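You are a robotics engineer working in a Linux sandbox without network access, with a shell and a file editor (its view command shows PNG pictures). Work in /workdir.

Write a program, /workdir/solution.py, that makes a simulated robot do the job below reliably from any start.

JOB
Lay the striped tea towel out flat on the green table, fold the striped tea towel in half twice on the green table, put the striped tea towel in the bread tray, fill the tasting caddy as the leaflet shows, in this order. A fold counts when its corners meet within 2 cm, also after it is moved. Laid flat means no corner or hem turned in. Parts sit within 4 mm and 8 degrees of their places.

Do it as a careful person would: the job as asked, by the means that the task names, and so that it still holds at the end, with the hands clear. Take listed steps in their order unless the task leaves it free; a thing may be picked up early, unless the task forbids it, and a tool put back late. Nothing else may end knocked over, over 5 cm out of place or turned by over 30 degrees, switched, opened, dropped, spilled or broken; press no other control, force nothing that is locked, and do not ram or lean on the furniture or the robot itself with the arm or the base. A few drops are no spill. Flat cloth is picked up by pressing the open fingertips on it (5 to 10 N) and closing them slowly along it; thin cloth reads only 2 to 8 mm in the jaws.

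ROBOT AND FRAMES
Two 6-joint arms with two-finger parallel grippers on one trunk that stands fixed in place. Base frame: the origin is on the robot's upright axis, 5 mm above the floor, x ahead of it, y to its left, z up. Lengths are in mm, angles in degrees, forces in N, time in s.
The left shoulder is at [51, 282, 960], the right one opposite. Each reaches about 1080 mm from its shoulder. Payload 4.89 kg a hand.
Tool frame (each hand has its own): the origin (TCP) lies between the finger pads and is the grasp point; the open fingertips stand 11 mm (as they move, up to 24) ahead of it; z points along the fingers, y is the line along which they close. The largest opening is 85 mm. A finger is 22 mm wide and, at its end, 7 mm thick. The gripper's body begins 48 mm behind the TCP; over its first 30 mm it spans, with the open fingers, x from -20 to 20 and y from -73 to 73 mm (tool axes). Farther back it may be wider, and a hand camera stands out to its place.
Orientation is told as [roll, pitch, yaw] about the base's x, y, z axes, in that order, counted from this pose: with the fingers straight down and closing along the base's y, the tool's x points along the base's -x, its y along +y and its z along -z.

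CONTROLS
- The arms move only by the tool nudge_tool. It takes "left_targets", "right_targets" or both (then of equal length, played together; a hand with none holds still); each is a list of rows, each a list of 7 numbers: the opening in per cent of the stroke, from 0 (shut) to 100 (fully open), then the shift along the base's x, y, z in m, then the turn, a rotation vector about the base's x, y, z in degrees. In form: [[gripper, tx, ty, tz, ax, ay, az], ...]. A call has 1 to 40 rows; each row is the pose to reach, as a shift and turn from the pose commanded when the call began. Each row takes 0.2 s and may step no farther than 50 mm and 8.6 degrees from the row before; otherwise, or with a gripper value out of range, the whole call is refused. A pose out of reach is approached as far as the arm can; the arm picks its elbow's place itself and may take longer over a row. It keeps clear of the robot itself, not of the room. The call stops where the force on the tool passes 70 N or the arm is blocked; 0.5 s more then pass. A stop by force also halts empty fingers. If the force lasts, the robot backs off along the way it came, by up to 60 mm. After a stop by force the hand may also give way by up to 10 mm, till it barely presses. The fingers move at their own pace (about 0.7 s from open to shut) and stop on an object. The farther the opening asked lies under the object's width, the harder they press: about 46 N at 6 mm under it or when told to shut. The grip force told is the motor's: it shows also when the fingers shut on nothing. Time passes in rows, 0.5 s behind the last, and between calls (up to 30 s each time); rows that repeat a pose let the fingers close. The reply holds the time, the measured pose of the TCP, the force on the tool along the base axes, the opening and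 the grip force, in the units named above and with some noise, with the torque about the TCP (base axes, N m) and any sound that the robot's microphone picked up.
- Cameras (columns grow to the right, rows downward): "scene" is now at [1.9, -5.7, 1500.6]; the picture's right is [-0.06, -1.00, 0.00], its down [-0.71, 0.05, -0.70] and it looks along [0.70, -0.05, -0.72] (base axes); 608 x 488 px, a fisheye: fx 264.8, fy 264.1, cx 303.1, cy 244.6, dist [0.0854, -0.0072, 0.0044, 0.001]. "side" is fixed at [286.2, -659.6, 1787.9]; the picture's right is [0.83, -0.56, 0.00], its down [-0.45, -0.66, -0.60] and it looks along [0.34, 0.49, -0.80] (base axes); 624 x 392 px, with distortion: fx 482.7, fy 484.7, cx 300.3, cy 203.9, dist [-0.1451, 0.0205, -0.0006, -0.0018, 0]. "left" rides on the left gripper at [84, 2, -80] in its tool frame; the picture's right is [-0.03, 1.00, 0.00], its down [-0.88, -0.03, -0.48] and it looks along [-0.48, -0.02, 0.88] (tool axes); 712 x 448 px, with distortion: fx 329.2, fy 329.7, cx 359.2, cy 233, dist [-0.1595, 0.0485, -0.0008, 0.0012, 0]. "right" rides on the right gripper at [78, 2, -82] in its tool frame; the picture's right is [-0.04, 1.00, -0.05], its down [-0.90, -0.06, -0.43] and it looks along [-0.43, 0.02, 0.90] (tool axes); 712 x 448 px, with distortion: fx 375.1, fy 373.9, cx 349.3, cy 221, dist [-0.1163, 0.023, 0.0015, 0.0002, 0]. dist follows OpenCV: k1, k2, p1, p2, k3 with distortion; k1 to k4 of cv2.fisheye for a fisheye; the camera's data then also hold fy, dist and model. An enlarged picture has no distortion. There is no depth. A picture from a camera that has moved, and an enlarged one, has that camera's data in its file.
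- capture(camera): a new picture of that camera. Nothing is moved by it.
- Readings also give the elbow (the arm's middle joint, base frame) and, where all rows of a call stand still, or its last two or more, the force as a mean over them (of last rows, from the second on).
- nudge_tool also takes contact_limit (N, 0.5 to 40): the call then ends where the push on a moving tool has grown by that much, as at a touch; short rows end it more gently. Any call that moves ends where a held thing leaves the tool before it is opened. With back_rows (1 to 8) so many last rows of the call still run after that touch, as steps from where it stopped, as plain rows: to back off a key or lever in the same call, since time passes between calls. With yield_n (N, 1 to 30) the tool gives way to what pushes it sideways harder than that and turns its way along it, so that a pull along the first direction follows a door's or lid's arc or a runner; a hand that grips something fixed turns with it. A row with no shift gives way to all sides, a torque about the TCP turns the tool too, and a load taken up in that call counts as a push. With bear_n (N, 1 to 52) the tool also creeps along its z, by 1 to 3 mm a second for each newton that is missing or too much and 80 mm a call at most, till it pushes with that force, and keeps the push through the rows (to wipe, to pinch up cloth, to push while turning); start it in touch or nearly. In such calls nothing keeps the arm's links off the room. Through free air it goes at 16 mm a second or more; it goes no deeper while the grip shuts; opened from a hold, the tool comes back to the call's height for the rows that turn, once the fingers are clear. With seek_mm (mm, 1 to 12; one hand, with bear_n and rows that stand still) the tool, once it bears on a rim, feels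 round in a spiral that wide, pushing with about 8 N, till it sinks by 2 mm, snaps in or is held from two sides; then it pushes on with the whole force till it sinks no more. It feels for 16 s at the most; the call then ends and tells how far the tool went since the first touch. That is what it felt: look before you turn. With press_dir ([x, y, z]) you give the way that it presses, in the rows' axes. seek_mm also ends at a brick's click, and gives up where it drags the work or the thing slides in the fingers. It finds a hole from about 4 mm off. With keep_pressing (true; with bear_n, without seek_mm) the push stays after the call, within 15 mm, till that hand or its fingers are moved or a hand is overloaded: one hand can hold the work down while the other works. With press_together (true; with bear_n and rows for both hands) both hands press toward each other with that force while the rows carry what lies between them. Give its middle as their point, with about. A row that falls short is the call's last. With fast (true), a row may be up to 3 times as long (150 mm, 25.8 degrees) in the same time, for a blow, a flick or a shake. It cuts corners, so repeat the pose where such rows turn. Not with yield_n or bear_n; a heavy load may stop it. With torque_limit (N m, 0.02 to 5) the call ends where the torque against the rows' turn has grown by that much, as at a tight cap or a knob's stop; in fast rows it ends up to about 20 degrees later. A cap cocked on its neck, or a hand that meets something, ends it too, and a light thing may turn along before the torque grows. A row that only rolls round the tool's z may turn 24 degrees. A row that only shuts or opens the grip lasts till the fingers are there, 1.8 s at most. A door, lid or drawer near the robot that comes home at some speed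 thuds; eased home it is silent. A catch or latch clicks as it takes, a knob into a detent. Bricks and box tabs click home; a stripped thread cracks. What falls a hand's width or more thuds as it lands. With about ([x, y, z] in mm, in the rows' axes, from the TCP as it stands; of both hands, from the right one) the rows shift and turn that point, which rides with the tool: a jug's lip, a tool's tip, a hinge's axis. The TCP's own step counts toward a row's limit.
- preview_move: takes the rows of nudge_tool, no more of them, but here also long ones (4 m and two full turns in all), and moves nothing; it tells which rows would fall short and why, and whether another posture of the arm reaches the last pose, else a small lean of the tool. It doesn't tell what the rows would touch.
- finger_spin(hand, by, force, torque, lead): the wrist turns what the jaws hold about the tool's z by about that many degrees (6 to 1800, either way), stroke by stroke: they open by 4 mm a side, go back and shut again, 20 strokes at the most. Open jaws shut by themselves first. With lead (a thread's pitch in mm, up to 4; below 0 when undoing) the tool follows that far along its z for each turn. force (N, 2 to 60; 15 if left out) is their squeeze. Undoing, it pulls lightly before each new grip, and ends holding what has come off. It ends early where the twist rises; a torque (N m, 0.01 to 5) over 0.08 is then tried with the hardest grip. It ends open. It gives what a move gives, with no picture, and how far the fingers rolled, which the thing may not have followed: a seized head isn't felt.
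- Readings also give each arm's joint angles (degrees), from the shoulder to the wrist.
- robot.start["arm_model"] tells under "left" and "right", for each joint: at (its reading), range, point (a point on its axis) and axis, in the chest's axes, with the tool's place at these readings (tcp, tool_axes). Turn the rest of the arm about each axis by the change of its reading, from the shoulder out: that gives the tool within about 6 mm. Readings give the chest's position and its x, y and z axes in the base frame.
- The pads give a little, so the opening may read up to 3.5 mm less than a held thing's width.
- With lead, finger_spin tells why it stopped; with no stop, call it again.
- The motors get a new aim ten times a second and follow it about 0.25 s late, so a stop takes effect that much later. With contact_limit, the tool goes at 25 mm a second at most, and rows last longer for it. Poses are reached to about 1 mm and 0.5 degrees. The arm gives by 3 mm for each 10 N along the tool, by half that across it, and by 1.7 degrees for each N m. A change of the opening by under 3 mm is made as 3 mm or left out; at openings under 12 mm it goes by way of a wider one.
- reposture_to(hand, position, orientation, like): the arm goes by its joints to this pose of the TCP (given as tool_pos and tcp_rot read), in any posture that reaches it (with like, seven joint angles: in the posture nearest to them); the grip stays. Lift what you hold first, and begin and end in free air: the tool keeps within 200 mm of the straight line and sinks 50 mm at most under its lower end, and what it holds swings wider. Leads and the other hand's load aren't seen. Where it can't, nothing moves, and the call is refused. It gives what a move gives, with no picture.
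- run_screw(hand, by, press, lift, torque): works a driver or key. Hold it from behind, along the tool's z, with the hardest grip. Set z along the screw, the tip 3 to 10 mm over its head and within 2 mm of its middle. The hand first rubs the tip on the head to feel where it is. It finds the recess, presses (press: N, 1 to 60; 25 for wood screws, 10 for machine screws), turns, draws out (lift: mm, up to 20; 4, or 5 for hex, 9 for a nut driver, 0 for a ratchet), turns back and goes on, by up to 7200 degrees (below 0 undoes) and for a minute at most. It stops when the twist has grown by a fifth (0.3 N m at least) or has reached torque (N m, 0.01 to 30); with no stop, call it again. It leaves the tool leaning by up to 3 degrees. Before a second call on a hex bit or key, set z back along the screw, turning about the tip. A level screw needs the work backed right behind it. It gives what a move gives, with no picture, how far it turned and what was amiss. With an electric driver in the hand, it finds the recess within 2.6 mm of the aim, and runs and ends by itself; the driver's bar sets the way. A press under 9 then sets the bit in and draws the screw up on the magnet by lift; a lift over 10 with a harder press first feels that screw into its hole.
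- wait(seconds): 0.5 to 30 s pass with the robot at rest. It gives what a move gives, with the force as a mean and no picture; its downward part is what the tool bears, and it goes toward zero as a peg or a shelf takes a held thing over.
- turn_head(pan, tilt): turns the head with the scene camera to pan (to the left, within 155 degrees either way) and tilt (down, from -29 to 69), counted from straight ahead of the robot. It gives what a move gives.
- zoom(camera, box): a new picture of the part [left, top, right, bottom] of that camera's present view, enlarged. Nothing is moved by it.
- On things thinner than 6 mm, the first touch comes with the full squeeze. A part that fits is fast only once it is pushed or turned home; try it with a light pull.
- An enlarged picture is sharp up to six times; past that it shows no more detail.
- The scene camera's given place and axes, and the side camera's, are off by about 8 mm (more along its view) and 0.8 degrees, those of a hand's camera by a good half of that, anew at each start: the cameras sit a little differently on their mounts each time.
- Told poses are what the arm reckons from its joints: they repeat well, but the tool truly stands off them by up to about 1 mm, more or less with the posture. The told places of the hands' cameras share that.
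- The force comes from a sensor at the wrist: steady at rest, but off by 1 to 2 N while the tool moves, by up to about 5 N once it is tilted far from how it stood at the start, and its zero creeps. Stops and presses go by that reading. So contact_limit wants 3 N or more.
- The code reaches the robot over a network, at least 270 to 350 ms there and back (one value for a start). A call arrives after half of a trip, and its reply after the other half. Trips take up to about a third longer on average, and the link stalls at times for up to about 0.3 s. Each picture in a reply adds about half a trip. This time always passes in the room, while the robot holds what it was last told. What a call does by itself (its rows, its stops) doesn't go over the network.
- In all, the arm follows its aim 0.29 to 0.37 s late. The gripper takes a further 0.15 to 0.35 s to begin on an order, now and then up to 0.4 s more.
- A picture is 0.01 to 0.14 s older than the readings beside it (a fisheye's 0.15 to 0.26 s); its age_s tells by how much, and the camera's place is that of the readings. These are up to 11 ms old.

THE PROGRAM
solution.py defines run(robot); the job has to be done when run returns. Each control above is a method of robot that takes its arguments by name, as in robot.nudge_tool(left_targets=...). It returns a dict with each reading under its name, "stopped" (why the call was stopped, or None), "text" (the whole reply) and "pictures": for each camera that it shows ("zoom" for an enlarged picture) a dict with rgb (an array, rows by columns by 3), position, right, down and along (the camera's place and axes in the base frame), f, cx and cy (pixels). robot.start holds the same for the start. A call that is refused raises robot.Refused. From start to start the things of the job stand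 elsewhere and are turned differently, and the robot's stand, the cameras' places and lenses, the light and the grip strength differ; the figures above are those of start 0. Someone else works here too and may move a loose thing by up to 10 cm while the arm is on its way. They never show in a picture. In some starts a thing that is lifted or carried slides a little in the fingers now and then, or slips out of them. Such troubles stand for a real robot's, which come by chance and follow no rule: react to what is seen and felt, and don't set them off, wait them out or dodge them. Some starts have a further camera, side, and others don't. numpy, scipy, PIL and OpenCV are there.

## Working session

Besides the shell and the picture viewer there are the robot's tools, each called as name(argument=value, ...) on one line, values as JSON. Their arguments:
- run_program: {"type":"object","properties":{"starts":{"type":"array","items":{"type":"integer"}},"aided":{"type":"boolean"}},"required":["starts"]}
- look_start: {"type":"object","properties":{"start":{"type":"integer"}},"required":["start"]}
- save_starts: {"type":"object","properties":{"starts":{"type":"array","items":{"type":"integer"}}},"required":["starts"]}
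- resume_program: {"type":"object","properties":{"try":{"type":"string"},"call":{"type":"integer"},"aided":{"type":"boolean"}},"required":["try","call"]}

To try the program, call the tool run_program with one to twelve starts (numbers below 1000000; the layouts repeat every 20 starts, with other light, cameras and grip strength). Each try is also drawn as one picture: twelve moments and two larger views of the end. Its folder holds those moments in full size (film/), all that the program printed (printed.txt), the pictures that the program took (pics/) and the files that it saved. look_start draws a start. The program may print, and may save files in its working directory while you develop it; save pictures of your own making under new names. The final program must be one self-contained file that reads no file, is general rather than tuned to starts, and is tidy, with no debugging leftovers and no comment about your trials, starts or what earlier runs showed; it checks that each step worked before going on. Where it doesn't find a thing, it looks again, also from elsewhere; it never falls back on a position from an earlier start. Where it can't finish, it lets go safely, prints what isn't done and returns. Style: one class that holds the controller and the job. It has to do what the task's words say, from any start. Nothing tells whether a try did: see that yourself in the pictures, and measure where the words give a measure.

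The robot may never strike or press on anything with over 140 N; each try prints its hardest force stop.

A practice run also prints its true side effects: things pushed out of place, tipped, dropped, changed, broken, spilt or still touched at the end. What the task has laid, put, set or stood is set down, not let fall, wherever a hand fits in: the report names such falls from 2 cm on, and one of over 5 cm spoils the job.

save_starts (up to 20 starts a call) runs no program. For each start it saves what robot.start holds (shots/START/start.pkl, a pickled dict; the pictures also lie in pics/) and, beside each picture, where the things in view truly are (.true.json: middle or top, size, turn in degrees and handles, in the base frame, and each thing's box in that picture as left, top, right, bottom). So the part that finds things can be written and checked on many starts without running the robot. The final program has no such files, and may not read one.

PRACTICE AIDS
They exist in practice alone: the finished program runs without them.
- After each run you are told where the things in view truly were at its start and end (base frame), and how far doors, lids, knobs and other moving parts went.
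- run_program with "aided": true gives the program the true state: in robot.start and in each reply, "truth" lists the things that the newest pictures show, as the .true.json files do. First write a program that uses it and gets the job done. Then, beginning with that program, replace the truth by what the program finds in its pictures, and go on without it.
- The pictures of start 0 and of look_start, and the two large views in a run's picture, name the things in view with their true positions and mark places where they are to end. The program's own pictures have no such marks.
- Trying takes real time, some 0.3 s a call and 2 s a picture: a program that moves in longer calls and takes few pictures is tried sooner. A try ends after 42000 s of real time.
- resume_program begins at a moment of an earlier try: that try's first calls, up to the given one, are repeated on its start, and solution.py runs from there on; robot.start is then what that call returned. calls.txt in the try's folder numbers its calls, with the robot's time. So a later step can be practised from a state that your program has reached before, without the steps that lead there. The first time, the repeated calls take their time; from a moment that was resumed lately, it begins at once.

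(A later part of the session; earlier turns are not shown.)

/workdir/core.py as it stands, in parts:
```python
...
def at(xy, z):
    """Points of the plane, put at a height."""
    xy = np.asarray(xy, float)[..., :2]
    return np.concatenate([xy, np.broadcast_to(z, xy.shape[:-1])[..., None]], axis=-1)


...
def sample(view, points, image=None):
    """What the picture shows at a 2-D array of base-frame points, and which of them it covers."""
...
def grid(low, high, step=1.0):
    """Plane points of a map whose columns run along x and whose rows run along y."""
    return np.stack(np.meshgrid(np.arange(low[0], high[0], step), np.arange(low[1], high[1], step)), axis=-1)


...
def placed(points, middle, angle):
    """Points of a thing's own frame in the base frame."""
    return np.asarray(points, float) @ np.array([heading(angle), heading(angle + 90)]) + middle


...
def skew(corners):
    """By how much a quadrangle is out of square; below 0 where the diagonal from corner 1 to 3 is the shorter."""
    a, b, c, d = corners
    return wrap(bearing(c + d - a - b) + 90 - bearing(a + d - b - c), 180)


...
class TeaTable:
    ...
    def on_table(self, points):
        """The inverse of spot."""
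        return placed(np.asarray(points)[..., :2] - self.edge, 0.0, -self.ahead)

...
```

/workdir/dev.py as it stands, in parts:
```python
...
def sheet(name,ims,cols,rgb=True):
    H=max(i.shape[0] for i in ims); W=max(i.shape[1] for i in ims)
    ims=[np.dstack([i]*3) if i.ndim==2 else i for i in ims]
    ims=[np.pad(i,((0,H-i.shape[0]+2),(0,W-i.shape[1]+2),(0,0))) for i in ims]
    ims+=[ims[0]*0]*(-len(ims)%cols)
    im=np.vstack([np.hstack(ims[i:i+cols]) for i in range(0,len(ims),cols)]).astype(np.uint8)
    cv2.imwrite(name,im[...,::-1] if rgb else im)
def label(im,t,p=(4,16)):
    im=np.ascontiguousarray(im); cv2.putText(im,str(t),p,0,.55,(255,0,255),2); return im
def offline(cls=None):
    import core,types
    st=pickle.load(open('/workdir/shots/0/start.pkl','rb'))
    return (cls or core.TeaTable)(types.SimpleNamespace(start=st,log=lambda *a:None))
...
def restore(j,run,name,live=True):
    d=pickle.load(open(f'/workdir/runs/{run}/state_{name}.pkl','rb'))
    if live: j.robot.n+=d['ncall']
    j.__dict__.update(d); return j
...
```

View /workdir/v/a.png

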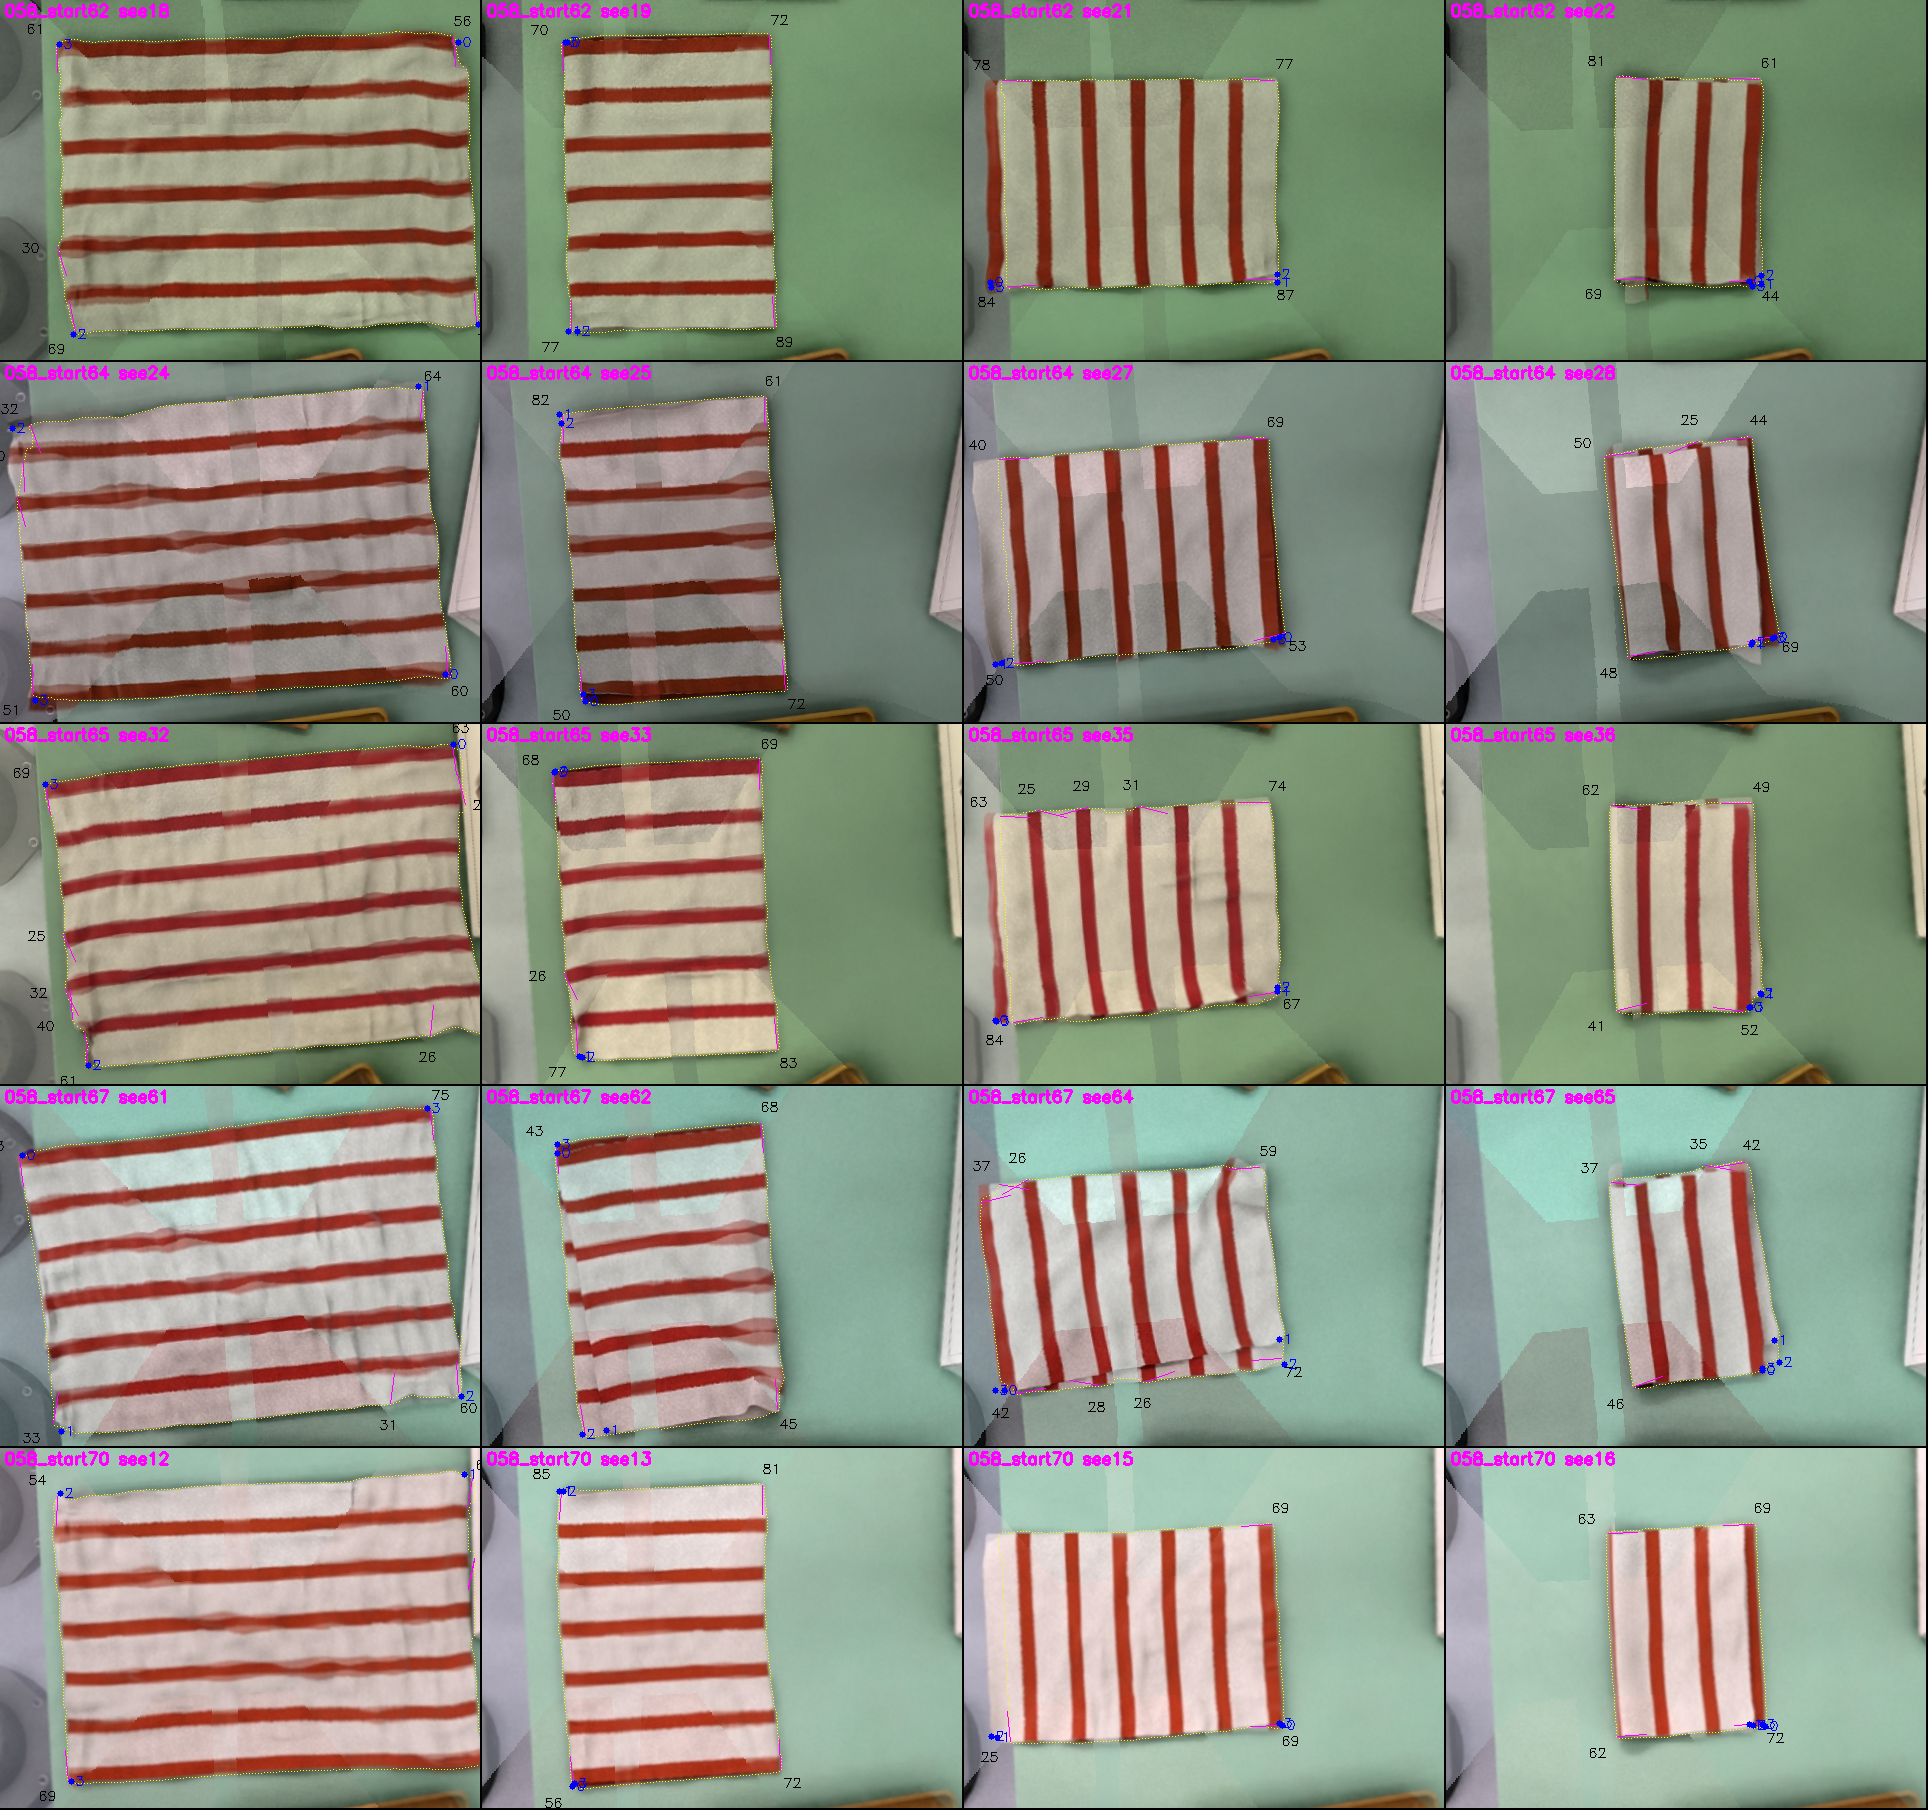

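```bash
cd /workdir && cat > f1.py <<'EOF'
import sys,glob,numpy as np
np.set_printoptions(precision=0,suppress=True)
I=lambda v:' '.join(f'{int(round(x)):4d}' for x in np.ravel(v))
for d in sorted(sum((glob.glob('runs/'+a+'*') for a in sys.argv[1:]),[])):
    st=0; g=[]
    try: F=open(d+'/log.txt')
    except: continue
    for l in F:
        if l.startswith('STATE'): see=l.split()[1]
        if l.startswith('TC top') and '[[' in l:
            tc=np.array(eval(l[7:].split(']]')[0]+']]'),float)
            if st and np.linalg.norm(tc[0]-tc[3])<100:
                o=[]
                for a,c in sorted(((0,3),(1,2)),key=lambda p:-b[p[0],1]):
                    n,f=(a,c) if b[a,0]<b[c,0] else (c,a)
                    o.append(f'[{I(b[n,[0,2]])} {I(b[f,[0,2]])} ->{I(tc[n]-tc[f])}]')
                print(d[5:],see,*o,g,end=' '); st=-1
            else: st=0
            b=tc; g=[]
        if l.startswith('DBG pinched'): g+=eval(l[12:])
        if l.startswith('>> halve'): st=1
        if st==-1 and l.startswith('DBG spread?'): S=eval(l[12:]); print(S[0],S[3],end=' ')
        if st==-1 and l.startswith(('DBG folded','END')): print(l[11:].split(']')[0]); st=0
EOF
python3 f1.py 04 05 | cut -c1-200
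```

```text
051_start45 see20 [   5    3  416    2 ->   0   -4    2] [  17    2  423   11 ->   1   -3    1] [[2.0, 2.0]] [[0.2, -1.6, 3.3, 0.4
051_start45 see22 [  45    4   45    2 ->  18    3    0] [  44    2   45    3 ->  -2   -7   -5] [[3.6, 4.3]] [[1.3, 4.4, 8.8, -6.2
051_start46 see22 [  22    2  433    2 ->   5   -2    4] [  19    5  427    4 ->   2   -2    3] [[1.9, 2.9]] [[1.7, 0.7, 4.1, 4.2
051_start46 see24 [  40    3   45    7 -> -17    0    0] [  42    3   44    6 -> -18  -13   -8] [[3.6, 3.1]] [[7.1, 3.9, 8.2, -1.5
051_start53 see18 [  14    1  423    1 ->   0   -1    2] [  12    3  423    4 ->   2   -2    4] [[2.1, 2.1]] [[0.7, -1.3, 7.2, 0.3
051_start53 see20 [  46    1   46    3 -> -18   15   -3] [  45    1   47    5 ->  -3    0    2] [[2.7, 3.6]] [[6.0, 7.5, 8.1, -9.3
051_start54 see21 [  15    1  427    9 ->   0    3    3] [  21    1  424    9 ->  -3    7    7] [[2.9, 6.0]] [[2.5, 2.1, 8.8, 2.9
051_start54 see23 [  42    1   42    4 ->  -6  -14    5] [  45    8   48    1 ->  31   19   -1] [[2.9, 4.0]] [[23.6, 1.4, 10.1, -6.5
051_start54 see43 [  10    1  415    5 ->  -2    4    1] [  15    2  429    3 ->   2   -2    3] [[2.3, 2.9]] [[-24.2, -21.7, -32.4, -30.4
055_start55 see25 [  25    4  430    7 ->   0    0    6] [  28    1  440    1 ->   0    0    1] [[2.1, 2.1]] [206.5, 207.2] 0.25 [[-0.3, 0.5, 0.5, 3.5
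055_start56 see26 [  26   17  430    3 ->   4   -1   13] [  22    1  435    6 ->  -4    9    1] [[1.9, 1.9]] 055_start56 see27 [  46    3   50   16 ->  -3    2  -13] [  42    2   46    1 ->  -3    9  
055_start57 see20 [ -15   -7  398    0 ->   0   16    0] [ -17  -17  382    7 -> -36   24   -3] [[2.0, 2.0]] [204.8, 211.8] 0.31 [[2.1, 9.2, 12.7, -0.9
055_start60 see25 [  17    1  431    7 ->   0    2    2] [  28    1  431    4 ->   4    8    1] [[2.7, 1.9]] [209.1, 209.0] 0.19 [[1.2, 1.1, 0.1, 3.6
058_start61 see22 [  28    8  428   18 ->  -2    8    7] [  26    2  427    2 ->   6    6    2] [[2.5, 2.0]] [209.5, 202.1] 0.61 [[9.2, 11.0
058_start62 see19 [  30    5  435    2 ->   9    0    3] [  22    2  421   14 ->  -2    0    6] [[2.4, 6.0]] [206.2, 207.3] 0.33 [[5.4, 7.4
058_start63 see32 [  24    2  438    4 ->   3   -3    4] [  23    1  423    2 ->   1   -6    1] [[2.9, 2.4]] [208.0, 208.2] 0.33 [[6.5, 10.3
058_start64 see25 [ -17   10  394    0 ->  -1   -7    0] [ -17   12  392    4 ->   2    9   16] [[2.8, 7.1]] [206.6, 206.6] 0.46 [[2.4, 9.1
058_start65 see33 [  39   14  437    1 ->   3    1    3] [  14    1  424    1 ->  -1    1    1] [[2.1, 2.1]] [202.4, 207.2] 0.29 [[9.0, 4.3
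058_start66 see11 [  25    5  435    2 ->   0   10   10] [  22    1  428    1 ->   4   -1    2] [[2.5, 2.1]] [207.7, 207.2] 0.26 [[8.9, 5.6
058_start67 see40 [  16    7  414    1 ->  30    6    5] [   1   -1  403    1 ->  -4   12   -1] [[2.4, 1.9]] [217.8, 204.6] 0.41 [[14.6, 14.2
058_start67 see62 [   7   13  408    1 ->  25   -1   17] [  -6   -3  401    1 ->  -1    9    1] [[1.9, 1.9]] [205.6, 208.0] 0.49 [[4.7, 7.9
058_start68 see35 [  29   15  423    3 ->   7   -6   19] [  16    1  424    5 ->   2   10    2] [[3.2, 2.1]] [204.9, 203.5] 0.36 [[10.4, 12.2
058_start68 see64 [  21   22  421    2 ->   7   -6   18] [  22    1  419    4 ->   3   -3    1] [[2.1, 2.1]] [204.4, 204.8] 0.3 [[9.5, 10.9
058_start70 see13 [  23    1  439    1 ->   2   -3    2] [  28    2  432    8 ->   4    0    4] [[4.0, 5.1]] [208.2, 207.3] 0.24 [[8.1, 9.5
```

```bash
cd /workdir && grep -B9 -A8 "DBG up" runs/058_start67/log.txt | cut -c1-330
```

```text
DBG spread? [[398.2, 414.2], [281.6, 290.8], 1.91, 0.35, 1.3]
>> is_spread [{'low': [503.6, -443.4], 'mask': 'arr', 'red': 'arr', 'parallax': 'arr', 'views': ['view', 'view'], 'tips': [{'point': [582.8, -231.0], 'inward': 43.01, 'angle': 82.71, 'likeness': 0.71, 'short': 82.13}, {'point': [594.6, -91.4], 'inward': -14.17, 'angle': 135.88, 'likeness': 0.27, 'short': -91.37}, {'point': [614.
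#417 nudge_tool t=1107.9 real=2684 L[7] [803.0, 46.0, 878.7] [0, 0, -96] F[-0.7, -0.3, -0.1] g40.1 R[7] [777.1, -259.9, 878.7] [0, 0, 84] F[-0.3, 0.4, 0.4] g40.1 
#418 capture t=None real=2684 left pic109 TRUE [[624, 52, 738], [583, -227, 730], [983, -269, 732], [1020, 13, 732]] open 0.93 top 744.0
#419 nudge_tool t=1110.7 real=2686 L[6] [812.0, 10.2, 766.3] [0, 0, -96] F[-0.1, -0.3, -0.5] g40.1 R[6] [787.0, -225.5, 766.6] [0, 0, 84] F[-0.5, 0.5, 0.5] g40.1 
#420 nudge_tool t=1133.5 real=2771 L[13] [813.1, 9.9, 756.4] [0, 0, -96] F[-0.2, -1.5, 9.6] g2.4 R[13] [787.9, -224.7, 755.8] [0, 0, 84] F[-1.9, 0.1, 9.7] g1.9 {'bear_n': 10, 'press_dir': [0, 0, -1]}
>> pinch [{'left': [812.5, 10.5, 0.0, -96.1, -0.0, -0.0], 'right': [787.1, -225.2, 0.0, 83.9, 0.0, 0.0]}, 40.0] = True cpu 0.0
DBG pinched [[2.4, 1.9]]
#421 nudge_tool t=1138.9 real=2796 L[21] [812.0, 11.5, 1005.2] [0, 0, -96] F[-0.6, -0.4, -0.7] g2.4 R[21] [786.7, -225.5, 1006.3] [0, 0, 84] F[-0.6, 0.4, 0.3] g1.9 
DBG up []
#422 nudge_tool t=1144.7 real=2821 L[23] [560.5, 30.7, 825.0] [0, 0, -96] F[-0.5, -0.3, 0.1] g2.4 R[23] [538.9, -205.2, 824.1] [0, 0, 84] F[0.2, -0.6, 0.7] g1.9 
#423 nudge_tool t=1150.2 real=2852 L[21] [845.7, 8.5, 760.8] [-10, -9, -94] F[-0.5, -0.3, -0.1] g2.4 R[21] [830.6, -233.2, 759.7] [28, -2, 84] F[-0.2, 1.9, 0.7] g1.9 
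#424 nudge_tool t=1151.9 real=2860 L[3] [845.5, 8.2, 762.2] [-10, -9, -94] F[-0.4, 0.2, -0.1] g22.3 R[3] [830.8, -233.5, 764.9] [28, -2, 84] F[0.2, 1.8, 0.3] g22.1 
#425 nudge_tool t=1154.5 real=2867 L[7] [854.5, 17.4, 851.6] [-6, -10, -95] F[-0.3, -0.2, -0.2] g22.3 R[7] [854.8, -238.3, 853.5] [20, -4, 84] F[-0.5, 1.2, 0.5] g22.1 
>> halve [{'low': [503.6, -443.4], 'mask': 'arr', 'red': 'arr', 'parallax': 'arr', 'views': ['view', 'view'], 'tips': [{'point': [582.8, -231.0], 'inward': 43.01, 'angle': 82.71, 'likeness': 0.71, 'short': 82.13}, {'point': [594.6, -91.4], 'inward': -14.17, 'angle': 135.88, 'likeness': 0.27, 'short': -91.37}, {'point': [614.6, -
#426 nudge_tool t=1157.5 real=2870 L[10] [737.9, -0.3, 1040.2] [0, 0, -95] F[-0.6, 0.0, -0.3] g13.9 R[10] [706.7, -207.6, 1037.6] [0, 0, 85] F[-0.7, -0.2, 0.5] g13.9 
#427 capture t=None real=2871 left pic110 TRUE [[669, 48, 739], [629, -233, 734], [631, -245, 735], [639, 45, 734]] open 0.5 top 747.0
#428 capture t=None real=2872 right pic111 TRUE [[669, 48, 739], [629, -233, 734], [631, -245, 735], [639, 45, 734]] open 0.5 top 747.0
--
DBG spread? [[405.9, 412.5], [289.3, 294.9], 0.88, 0.3, 1.0]
>> is_spread [{'low': [503.6, -443.4], 'mask': 'arr', 'red': 'arr', 'parallax': 'arr', 'views': ['view', 'view'], 'tips': [{'point': [573.2, -222.2], 'inward': 32.8, 'angle': 104.16, 'likeness': 0.73, 'short': 82.05}, {'point': [607.2, 44.4], 'inward': -40.66, 'angle': 113.9, 'likeness': 0.33, 'short': -79.71}, {'point': [943.6,
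#619 nudge_tool t=1704.6 real=4395 L[7] [799.0, 52.7, 878.5] [0, 0, -97] F[-0.8, -0.3, 0.5] g40.1 R[7] [770.2, -267.4, 878.8] [0, 0, 84] F[-1.1, 0.4, 2.0] g40.1 
#620 capture t=None real=4396 left pic147 TRUE [[576, -224, 728], [615, 52, 744], [1015, 17, 732], [981, -271, 732]] open 0.96 top 744.0
#621 nudge_tool t=1707.4 real=4398 L[6] [809.0, 17.6, 766.8] [0, 0, -97] F[-0.5, -0.4, 0.5] g40.1 R[6] [779.9, -232.2, 766.8] [0, 0, 84] F[-0.6, 0.5, 1.4] g40.1 
#622 nudge_tool t=1726.2 real=4467 L[13] [809.7, 17.1, 756.4] [0, 0, -97] F[-1.0, 0.3, 10.7] g1.9 R[13] [780.8, -232.1, 755.7] [0, 0, 83] F[-0.4, 0.4, 10.2] g1.9 {'bear_n': 10, 'press_dir': [0, 0, -1]}
>> pinch [{'left': [809.0, 17.3, 0.0, -96.6, -0.0, -0.0], 'right': [780.0, -232.0, 0.0, 83.4, 0.0, 0.0]}, 40.0] = True cpu 0.0
DBG pinched [[1.9, 1.9]]
#623 nudge_tool t=1730.8 real=4487 L[17] [808.5, 17.7, 1005.3] [0, 0, -97] F[-1.0, -0.1, -0.3] g1.9 R[17] [778.9, -231.8, 1006.6] [0, 0, 83] F[-0.9, 0.5, 0.9] g1.9 
DBG up []
#624 nudge_tool t=1736.7 real=4512 L[23] [561.5, 38.2, 825.2] [0, 0, -96] F[-0.6, -0.4, 0.2] g1.9 R[23] [538.4, -211.5, 824.8] [0, 0, 85] F[-0.5, 1.1, 2.0] g1.9 
#625 nudge_tool t=1742.1 real=4542 L[21] [845.4, 15.2, 760.8] [-10, -9, -95] F[-0.3, -0.4, 1.1] g1.9 R[21] [829.6, -240.0, 759.2] [29, -2, 84] F[-0.5, 2.7, 1.1] g1.9 
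#626 nudge_tool t=1743.8 real=4548 L[3] [845.9, 15.0, 762.5] [-10, -9, -95] F[-0.6, 0.0, 0.7] g22.1 R[3] [829.4, -240.0, 764.4] [29, -2, 84] F[-0.2, 2.4, 1.2] g21.6 
#627 nudge_tool t=1746.3 real=4554 L[7] [855.3, 23.9, 851.8] [-7, -10, -95] F[-0.6, 0.1, 0.3] g22.1 R[7] [854.5, -244.9, 853.9] [21, -4, 84] F[-0.4, 1.8, 1.0] g21.6 
>> halve [{'low': [503.6, -443.4], 'mask': 'arr', 'red': 'arr', 'parallax': 'arr', 'views': ['view', 'view'], 'tips': [{'point': [573.2, -222.2], 'inward': 32.8, 'angle': 104.16, 'likeness': 0.73, 'short': 82.05}, {'point': [607.2, 44.4], 'inward': -40.66, 'angle': 113.9, 'likeness': 0.33, 'short': -79.71}, {'point': [943.6, 24.
#628 nudge_tool t=1749.4 real=4557 L[10] [737.6, -0.5, 1040.6] [0, 0, -95] F[-0.5, -0.2, 0.4] g13.9 R[10] [706.7, -208.3, 1037.6] [0, 0, 85] F[-0.3, 0.5, 0.9] g13.9 
#629 capture t=None real=4557 left pic148 TRUE [[629, -226, 733], [678, 51, 749], [654, 55, 732], [629, -235, 732]] open 0.49 top 756.0
#630 capture t=None real=4558 right pic149 TRUE [[629, -226, 733], [678, 51, 749], [654, 55, 732], [629, -235, 732]] open 0.49 top 756.0
```

```bash
cd /workdir && cat > t37.py <<'EOF'
from dj import *
ims=[]
run=sys.argv[1]
for s in sys.argv[2:]:
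    j=offline(J); restore(j,run,s,False)
    t,C=pickle.load(open(f'runs/{run}/{s}.pkl','rb'))
    P=placed(grid((-40,j.bed-190),(450,j.bed+200),1.0),j.edge,j.ahead)
    for v in t['views']:
        im=sample(v,at(P,j.floor+3))[0].copy()
        for k,c in enumerate(C):
            q=(j.on_table(c)-[-40,j.bed-190]).astype(int); cv2.circle(im,tuple(q),2,(0,0,255),-1)
        ims.append(label(im,s))
sheet('v/a.png',ims,4)
EOF
python3 t37.py 058_start67 see39 see40 see61 see62
```

```text
(no output)
```

View /workdir/v/a.png

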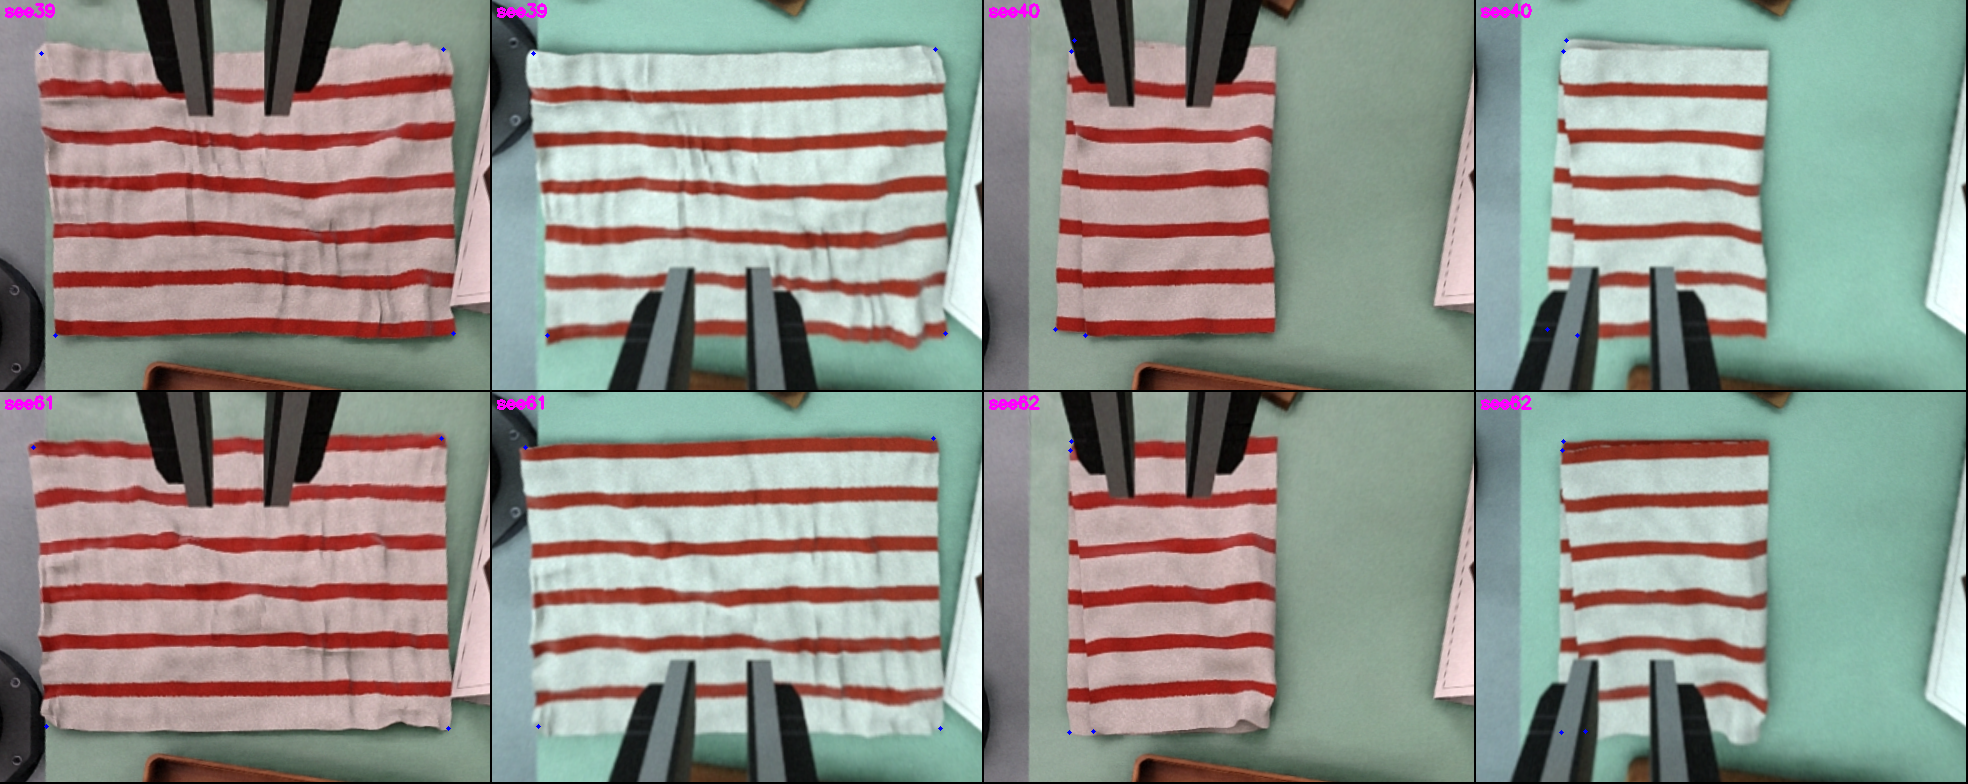

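```bash
cd /workdir && sed -i 's/^run=sys.argv\[1\]//; s/^for s in sys.argv\[2:\]:/for run,s in (a.split(":") for a in sys.argv[1:]):/; s/label(im,s)/label(im,run[4:]+s)/' t37.py && python3 t37.py 058_start61:see21 058_start68:see34 058_start68:see63 058_start66:see10; python3 story.py 058 hem? corner ends hang over rim caddy fill up pinched down taken touch tray folded| cut -c1-2500
```

```text
058_start61 real=2927 [01] see_things [03] take_tip=left trail [04] take_tip [05] take_tip [06] take_tip [07] take_tip unfurl [08] take_tip=left trail [09] take_tip=right taut:322/1.7/2.0 [11] take_tip=left taut:322/2.0/2.0 [13] take_tip=right taut:243/2.0/1.7 [15] take_tip=left taut:249/1.7/1.7 [17] fetch_corner=F unfurl [18] spread?:404/404/278/288/0.81/0.45/1.6 rub [19] square={'low': sweep [20] rub [21] square={'low': spread?:406/409/285/284/0.41/0.43/1.0 halve [22] rub [25] rub [27] put_in_tray fill_caddy [28] 

058_start62 real=3154 [01] carry_part=F see_things [02] see_things [04] take_tip=right trail [05] take_tip=left taut:349/2.8/3.6 [07] take_tip=right taut:170/2.8/1.6 [09] take_tip=left taut:364/1.6/1.6 [11] take_overhang=F take_tip [12] take_tip=right taut:397/1.6/1.6 [14] take_tip=left taut:258/1.6/1.6 [16] fetch_corner=F unfurl [17] spread?:410/410/285/292/-1.02/0.31/1.6 rub [18] square={'low': spread?:413/406/290/292/0.71/0.28/1.0 halve [19] rub [20] #222 stopped in row 3 (left hand): the held thing left the tool;  [22] rub [23] #248 stopped in row 3 (left hand): the held thing left the tool;  [24] put_in_tray fill_caddy [25] 

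058_start63 real=4285 [01] see_things [03] take_tip=left trail [04] take_tip=right taut:345/5.1/2.9 [06] take_tip=left taut:210/1.9/2.4 [08] fetch_corner=F unfurl [09] spread?:407/409/245/236/-0.07/0.26/1.6 rub lay_out [10] rub [11] spread?:417/415/249/244/-0.48/0.24/1.6 rub lay_out [12] rub [13] spread?:418/419/250/243/0.11/0.23/1.6 take_tip=left trail [14] take_tip=right taut:397/1.9/2.4 [16] take_tip=left taut:199/1.9/2.4 [18] fetch_corner=F unfurl [19] spread?:386/385/251/244/0.7/0.27/1.6 rub lay_out [20] rub [21] spread?:416/414/254/247/-0.45/0.24/1.6 rub lay_out [22] rub [23] spread?:415/418/254/250/-0.01/0.29/1.6 take_tip=left trail [24] take_tip=right taut:397/1.9/1.9 [26] take_tip=left taut:205/1.9/1.9 [28] fetch_corner=F unfurl [29] spread?:413/424/293/289/-0.4/0.41/1.6 rub [30] rub [31] square={'low': spread?:412/420/293/291/0.26/0.41/1.0 halve [32] rub [35] rub [37] put_in_tray fill_caddy 

058_start64 real=2451 [01] see_things [03] take_tip=right trail [04] take_tip=left taut:397/2.8/2.4 [06] take_tip=right taut:265/2.8/2.0 [08] fetch_corner=F unfurl [09] spread?:409/404/270/298/-0.44/0.39/1.6 rub [10] rub [11] rub [12] rub [13] square={'low': sweep [14] rub [15] square={'low': spread?:411/409/278/297/-0.7/0.36/1.0 rub lay_out [16] rub [17] spread?:414/418/292/292/-1.74/0.32/1.6 rub [18] square={'low': sweep [19] rub [20] rub [21] square={'low': spread?:416/413/290/292/-0.68/0.33/1.0 rub lay_out [22] rub [23] spread?:419/414/282/297/-0.64/0.33/1.6 rub [24] square={'low': spread?:419/410/281/297/-0.11/0.37/1.0 halve [25] rub [28] rub [30] put_in_tray #403  the right tool went since the first touch: [3.8, -4.7, -0.2]
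 fill_caddy 

058_start65 real=4280 shift_tray see_things [01] see_things [03] take_tip=left trail [04] take_tip=right taut:397/2.3/2.3 [06] take_tip=left taut:310/1.6/2.3 [08] take_tip=right taut:342/1.6/2.1 [10] take_tip=left taut:259/1.6/2.3 [12] fetch_corner=F unfurl [13] take_tip=left trail [14] take_tip=right taut:393/2.1/2.3 [16] take_tip=left taut:261/2.8/2.1 [18] take_tip [19] take_tip [20] take_tip [21] take_tip trail [22] take_tip=left taut:336/2.1/2.1 [24] take_tip=right taut:233/2.1/2.1 [26] fetch_corner=F unfurl [28] spread?:383/289/288/290/3.05/0.47/1.6 sweep [29] rub lay_out [30] rub [31] spread?:404/414/291/281/-1.94/0.23/1.6 rub [32] square={'low': spread?:405/402/294/293/0.7/0.28/1.0 halve [33] rub [36] rub [38] put_in_tray fill_caddy 

058_start66 real=1945 [01] see_things [03] take_tip=left trail [04] take_tip=right taut:354/1.5/1.5 [06] take_tip=left taut:266/1.5/1.5 [08] fetch_corner=F unfurl [09] spread?:407/412/291/297/-1.48/0.3/1.6 rub [10] square={'low': spread?:403/414/295/290/0.16/0.21/1.0 halve [11] rub [12] #152 stopped in row 3 (left hand): the held thing left the tool;  [14] rub [15] #178 stopped in row 3 (left hand): the held thing left the tool;  [16] put_in_tray carry_part=F see_things fill_caddy 

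058_start67 real=5201 shift_tray see_things [01] carry_part=F see_things [02] see_things [04] take_tip=right trail [05] take_tip=left taut:397/1.7/2.4 [07] take_tip=right taut:261/1.7/1.7 [09] fetch_corner=F unfurl [10] spread?:394/415/279/295/1.4/0.34/1.6 rub [11] square={'low': sweep [12] rub [13] square={'low': spread?:386/407/278/295/0.39/0.33/1.0 rub lay_out [14] rub [15] spread?:411/407/285/293/-4.14/0.31/1.6 rub [16] square={'low': sweep [17] rub [18] square={'low': spread?:395/412/279/291/1.8/0.37/1.0 rub lay_out [19] rub [20] spread?:409/416/287/289/-2.24/0.33/1.6 rub [21] square={'low': sweep [22] rub [23] square={'low': spread?:390/408/285/294/0.1/0.34/1.0 rub lay_out [24] rub [25] spread?:410/413/289/295/-2.15/0.31/1.6 rub [26] square={'low': sweep [27] rub [28] square={'low': spread?:396/412/281/291/2.23/0.35/1.1 rub lay_out [29] rub [30] spread?:407/418/291/289/-2.47/0.33/1.6 rub [31] square={'low': sweep [32] rub [33] rub [34] square={'low': spread?:398/414/287/290/0.89/0.37/1.2 rub lay_out [35] rub [36] spread?:410/415/290/295/-2.72/0.31/1.6 rub [37] square={'low': sweep [38] rub [39] square={'low': spread?:398/414/282/291/1.91/0.35/1.3 halve [41] take_tip=left trail [42] take_tip=right taut:344/1.7/1.2 [44] take_tip=left taut:397/1.7/1.2 [46] take_tip=right taut:236/1.7/1.7 [48] fetch_corner=F unfurl [49] spread?:341/357/292/295/-0.5/0.45/1.6 sweep [50] rub lay_out [51] rub [52] spread?:406/415/297/285/-1.61/0.31/1.6 rub [53] square={'low': sweep sweep [54] rub [55] rub [56] rub [57] rub [58] square={'low': spread?:409/410/297/288/-0.85/0.29/1.0 rub lay_out [59] rub [60] spread?:407/419/292/296/0.61/0.29/1.6 rub [61] square={'low': spread?:406/412/289/295/0.88/0.3/1.0 halve [62] rub [65] rub [67] put_in_tray fill_caddy 

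058_start68 real=5721 [01] see_things [03] take_tip=left trail [04] take_tip=right taut:317/2.9/2.5 [06] take_tip=left taut:270/1.5/2.5 [08] take_tip [09] take_tip [10] take_tip [11] take_tip trail [12] take_tip [13] take_tip [14] take_tip [15] take_tip unfurl [16] take_tip=left trail [17] take_tip [18] take_tip [19] take_tip [20] take_tip unfurl [21] take_tip=right trail [22] take_tip=left taut:342/2.5/1.5 [24] take_tip=left taut:377/1.5/1.5 [26] take_tip=right taut:269/1.5/1.5 [28] fetch_corner=F unfurl [29] spread?:409/408/279/289/-1.06/0.32/1.6 rub [30] rub [31] square={'low': sweep [32] rub [33] rub [34] square={'low': spread?:393/403/284/289/0.68/0.4/1.0 halve [36] take_tip=left trail [37] take_tip [38] take_tip [39] take_tip [40] take_tip unfurl [41] take_tip=right trail [42] unfurl [43] take_tip=left trail [44] take_tip [45] take_tip [46] take_tip [47] take_tip unfurl [48] take_tip=right trail [49] take_tip [50] take_tip [51] take_tip [52] take_tip unfurl [53] take_tip=right trail [54] take_tip=left taut:387/2.5/1.5 [56] take_tip=left taut:245/1.5/1.5 [58] fetch_corner=F unfurl [59] spread?:412/410/283/285/-1.34/0.3/1.6 rub [60] rub [61] square={'low': sweep [62] rub [63] square={'low': spread?:403/398/287/288/-0.58/0.37/1.0 halve [64] rub [67] rub [68] #549 stopped in row 3 (left hand): the held thing left the tool;  [69] put_in_tray fill_caddy 

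058_start69 real=1062 shift_tray see_things [01] see_things [03] take_tip=right trail [04] take_tip=left taut:338/1.6/3.1 [06] take_tip=right taut:170/1.6/2.1 [08] 

058_start70 real=2122 [01] carry_part=F see_things [02] see_things [04] take_tip=right trail [05] take_tip=left taut:397/1.5/2.9 [07] take_tip=right taut:272/1.5/1.5 [09] fetch_corner=F unfurl [10] spread?:413/416/292/292/1.1/0.27/1.6 rub [11] rub [12] square={'low': spread?:411/418/288/293/-0.17/0.26/1.0 halve [13] rub [14] #185 stopped in row 3 (left hand): the held thing left the tool;  [16] rub [18] put_in_tray fill_caddy 
```

View /workdir/v/a.png

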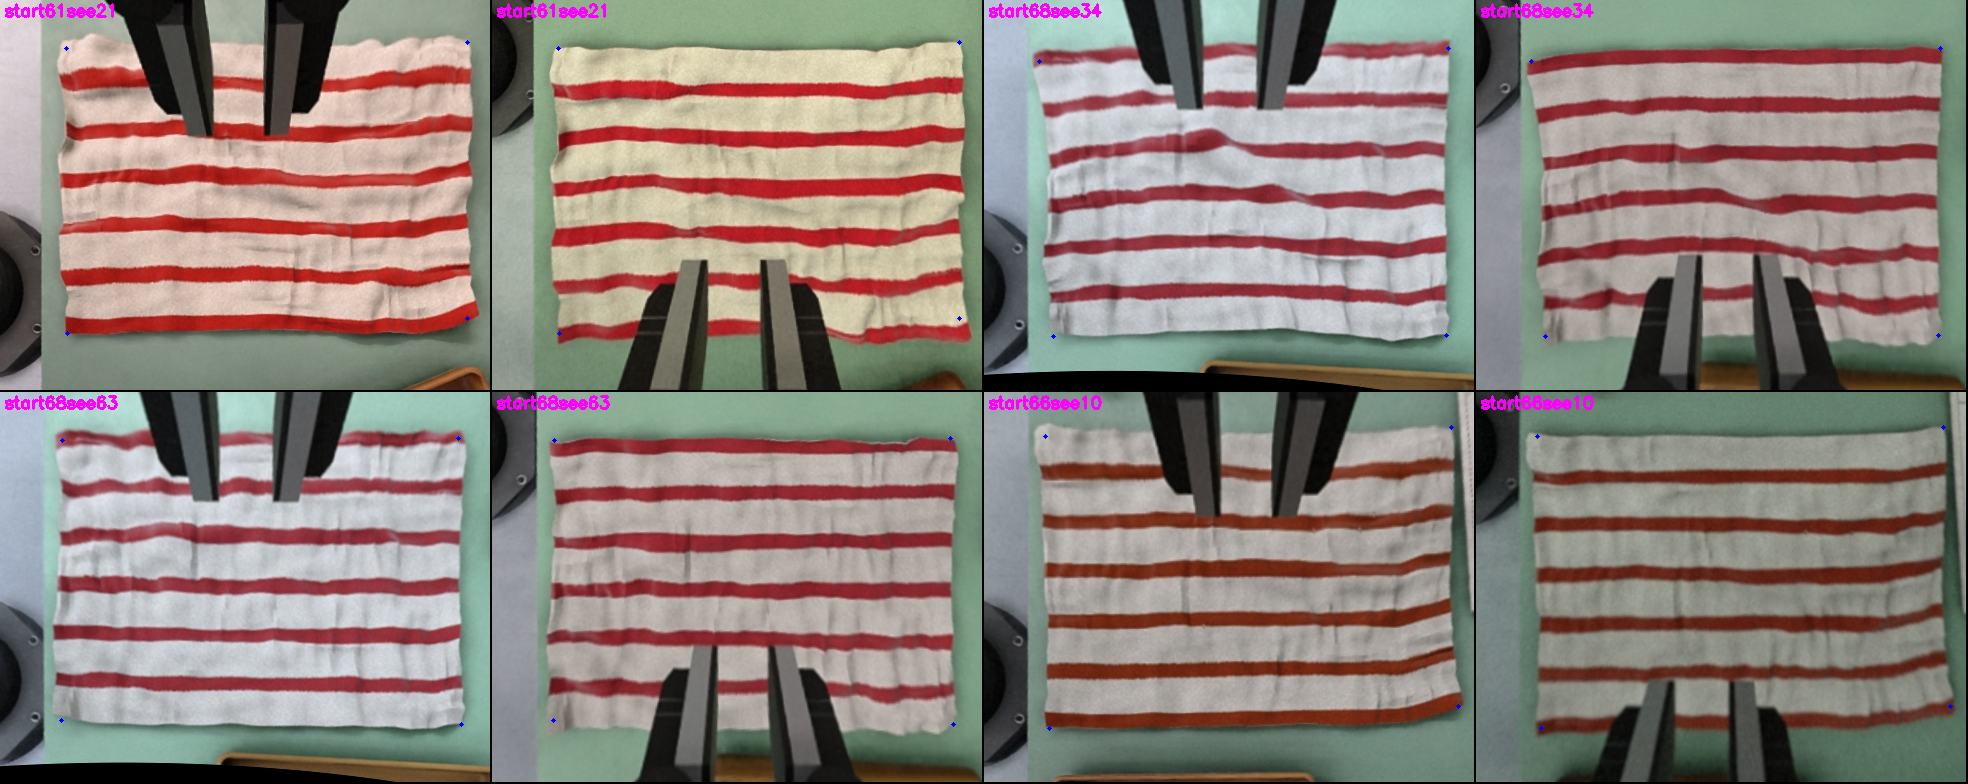

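```bash
cd /workdir && cat > f0.py <<'EOF'
import sys,glob,numpy as np
from core import skew
I=lambda v:' '.join(f'{int(round(x)):4d}' for x in np.ravel(v))
for d in sorted(sum((glob.glob('runs/'+a+'*') for a in sys.argv[1:]),[])):
    print(d); acts=[]
    for l in open(d+'/log.txt'):
        if l.startswith('STATE'): see=l.split()[1]
        if l.startswith('>>') and l.split()[1] in('rub','sweep','lay_out','unfurl','slide'): acts.append(l.split()[1])
        if l.startswith('TC top') and '[[' in l:
            tc=np.array(eval(l[7:].split(']]')[0]+']]'),float); o=eval(l.split(']]')[1])[0]
            if o>.86:
                m=tc.mean(0); Q=np.array(sorted(tc,key=lambda p:(np.degrees(np.arctan2(*(p-m)[1::-1]))-90)%360))
                D=lambda a,b:np.linalg.norm(Q[a]-Q[b])
                print(' ',see,f'{"+".join(acts[-1:]):8s}',o,'L',I([D(0,3),D(1,2)]),'W',I([D(0,1),D(2,3)]),f'skew {skew(Q[:,:2]):5.1f}','z',I(Q[:,2]),'mid',I(m[:2]))
            acts=[]
EOF
python3 f0.py 058_start6[12568] 058_start70; python3 f0.py 058_start67 | head -16
```

```text
runs/058_start61
  see18 unfurl   0.92 L  398  399 W  278  278 skew  -1.1 z    8    2    2   19 mid  254  -22
  see19 rub      0.92 L  399  397 W  284  278 skew  -2.1 z    8    2    2   19 mid  226  -35
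  see20 sweep    0.92 L  398  400 W  282  278 skew  -1.7 z    8    2    2   18 mid  234  -35
  see21 rub      0.92 L  400  401 W  285  276 skew  -1.3 z    8    2    2   18 mid  227  -33
runs/058_start62
  see17 unfurl   0.95 L  399  398 W  287  282 skew   1.5 z    5    2   14    2 mid  250  -58
  see18 rub      0.97 L  405  399 W  290  283 skew   2.5 z    5    2   14    2 mid  227  -41
runs/058_start65
  see31 rub      0.94 L  392  408 W  278  283 skew   0.7 z   14    1    1    1 mid  225  -64
  see32 rub      0.96 L  398  410 W  284  286 skew   2.0 z   14    1    1    1 mid  228  -65
runs/058_start66
  see09 unfurl   0.96 L  411  405 W  291  283 skew  -2.1 z    8    3    6    3 mid  244    2
  see10 rub      0.95 L  411  406 W  292  279 skew  -1.0 z    5    1    1    2 mid  228  -15
runs/058_start68
  see29 unfurl   0.94 L  391  407 W  276  286 skew   0.9 z   23    1    5    5 mid  244    3
  see30 rub      0.92 L  386  407 W  279  287 skew   2.7 z   22    1    5    3 mid  234    4
  see31 rub      0.95 L  398  407 W  275  286 skew   1.9 z   23    1    6    3 mid  232    2
  see32 sweep    0.92 L  399  402 W  268  283 skew  -0.6 z   15    1    6    3 mid  212   18
  see33 rub      0.93 L  397  409 W  276  286 skew  -0.9 z   14    1    5    3 mid  228    6
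  see34 rub      0.92 L  394  408 W  275  287 skew   0.3 z   15    1    5    3 mid  223    6
  see59 unfurl   0.94 L  388  400 W  275  287 skew   1.8 z   32    1    4    3 mid  233   -8
  see60 rub      0.95 L  390  398 W  276  287 skew   3.8 z   32    1    4    2 mid  234   -4
  see61 rub      0.94 L  391  401 W  279  287 skew   2.8 z   32    1    4    2 mid  232   -4
  see62 sweep    0.93 L  401  393 W  273  285 skew   1.1 z   23    1    4    2 mid  216    5
  see63 rub      0.94 L  401  397 W  282  287 skew   0.2 z   22    1    4    2 mid  221   -1
runs/058_start70
  see10 unfurl   0.98 L  416  404 W  292  288 skew   0.7 z    1    2    8    1 mid  224  -20
  see11 rub      0.97 L  412  403 W  291  287 skew  -0.6 z    1    2    9    1 mid  231  -23
  see12 rub      0.98 L  416  404 W  288  288 skew   0.6 z    1    2    8    1 mid  230  -22
runs/058_start67
  see10 unfurl   0.93 L  399  384 W  271  266 skew   3.1 z    6   11   18   30 mid  214  -41
  see11 rub      0.94 L  402  383 W  276  267 skew   4.1 z    5   16   18   15 mid  209  -43
  see12 sweep    0.91 L  391  388 W  273  265 skew  -0.4 z    6   16   24   35 mid  228  -68
  see13 rub      0.92 L  397  387 W  274  267 skew   0.6 z    5   16   24   30 mid  218  -55
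  see15 rub      0.95 L  408  403 W  278  285 skew  -1.1 z    7   -6    1    2 mid  202  -46
  see16 rub      0.96 L  407  403 W  281  283 skew   1.3 z    8   -4    1    2 mid  204  -50
  see17 sweep    0.94 L  396  407 W  281  285 skew   0.2 z    7    0    1    2 mid  209  -48
  see18 rub      0.93 L  397  401 W  278  281 skew   2.0 z    7   -1    1    1 mid  208  -48
  see20 rub      0.96 L  413  399 W  282  279 skew  -0.5 z    2    9   21    1 mid  207  -49
  see21 rub      0.95 L  403  398 W  282  279 skew   1.3 z    2   13   21    1 mid  203  -48
  see22 sweep    0.94 L  384  393 W  282  279 skew  -2.1 z    2   12   22    3 mid  223  -70
  see23 rub      0.94 L  392  390 W  281  278 skew   0.1 z    2   13   22    3 mid  210  -52
  see25 rub      0.96 L  411  406 W  285  287 skew  -0.3 z    6   -1    1    2 mid  205  -47
  see26 rub      0.97 L  408  403 W  283  287 skew   1.3 z    6   -2    1    2 mid  205  -50
  see27 sweep    0.95 L  397  406 W  286  287 skew   0.2 z    6    1    1    2 mid  211  -48
```

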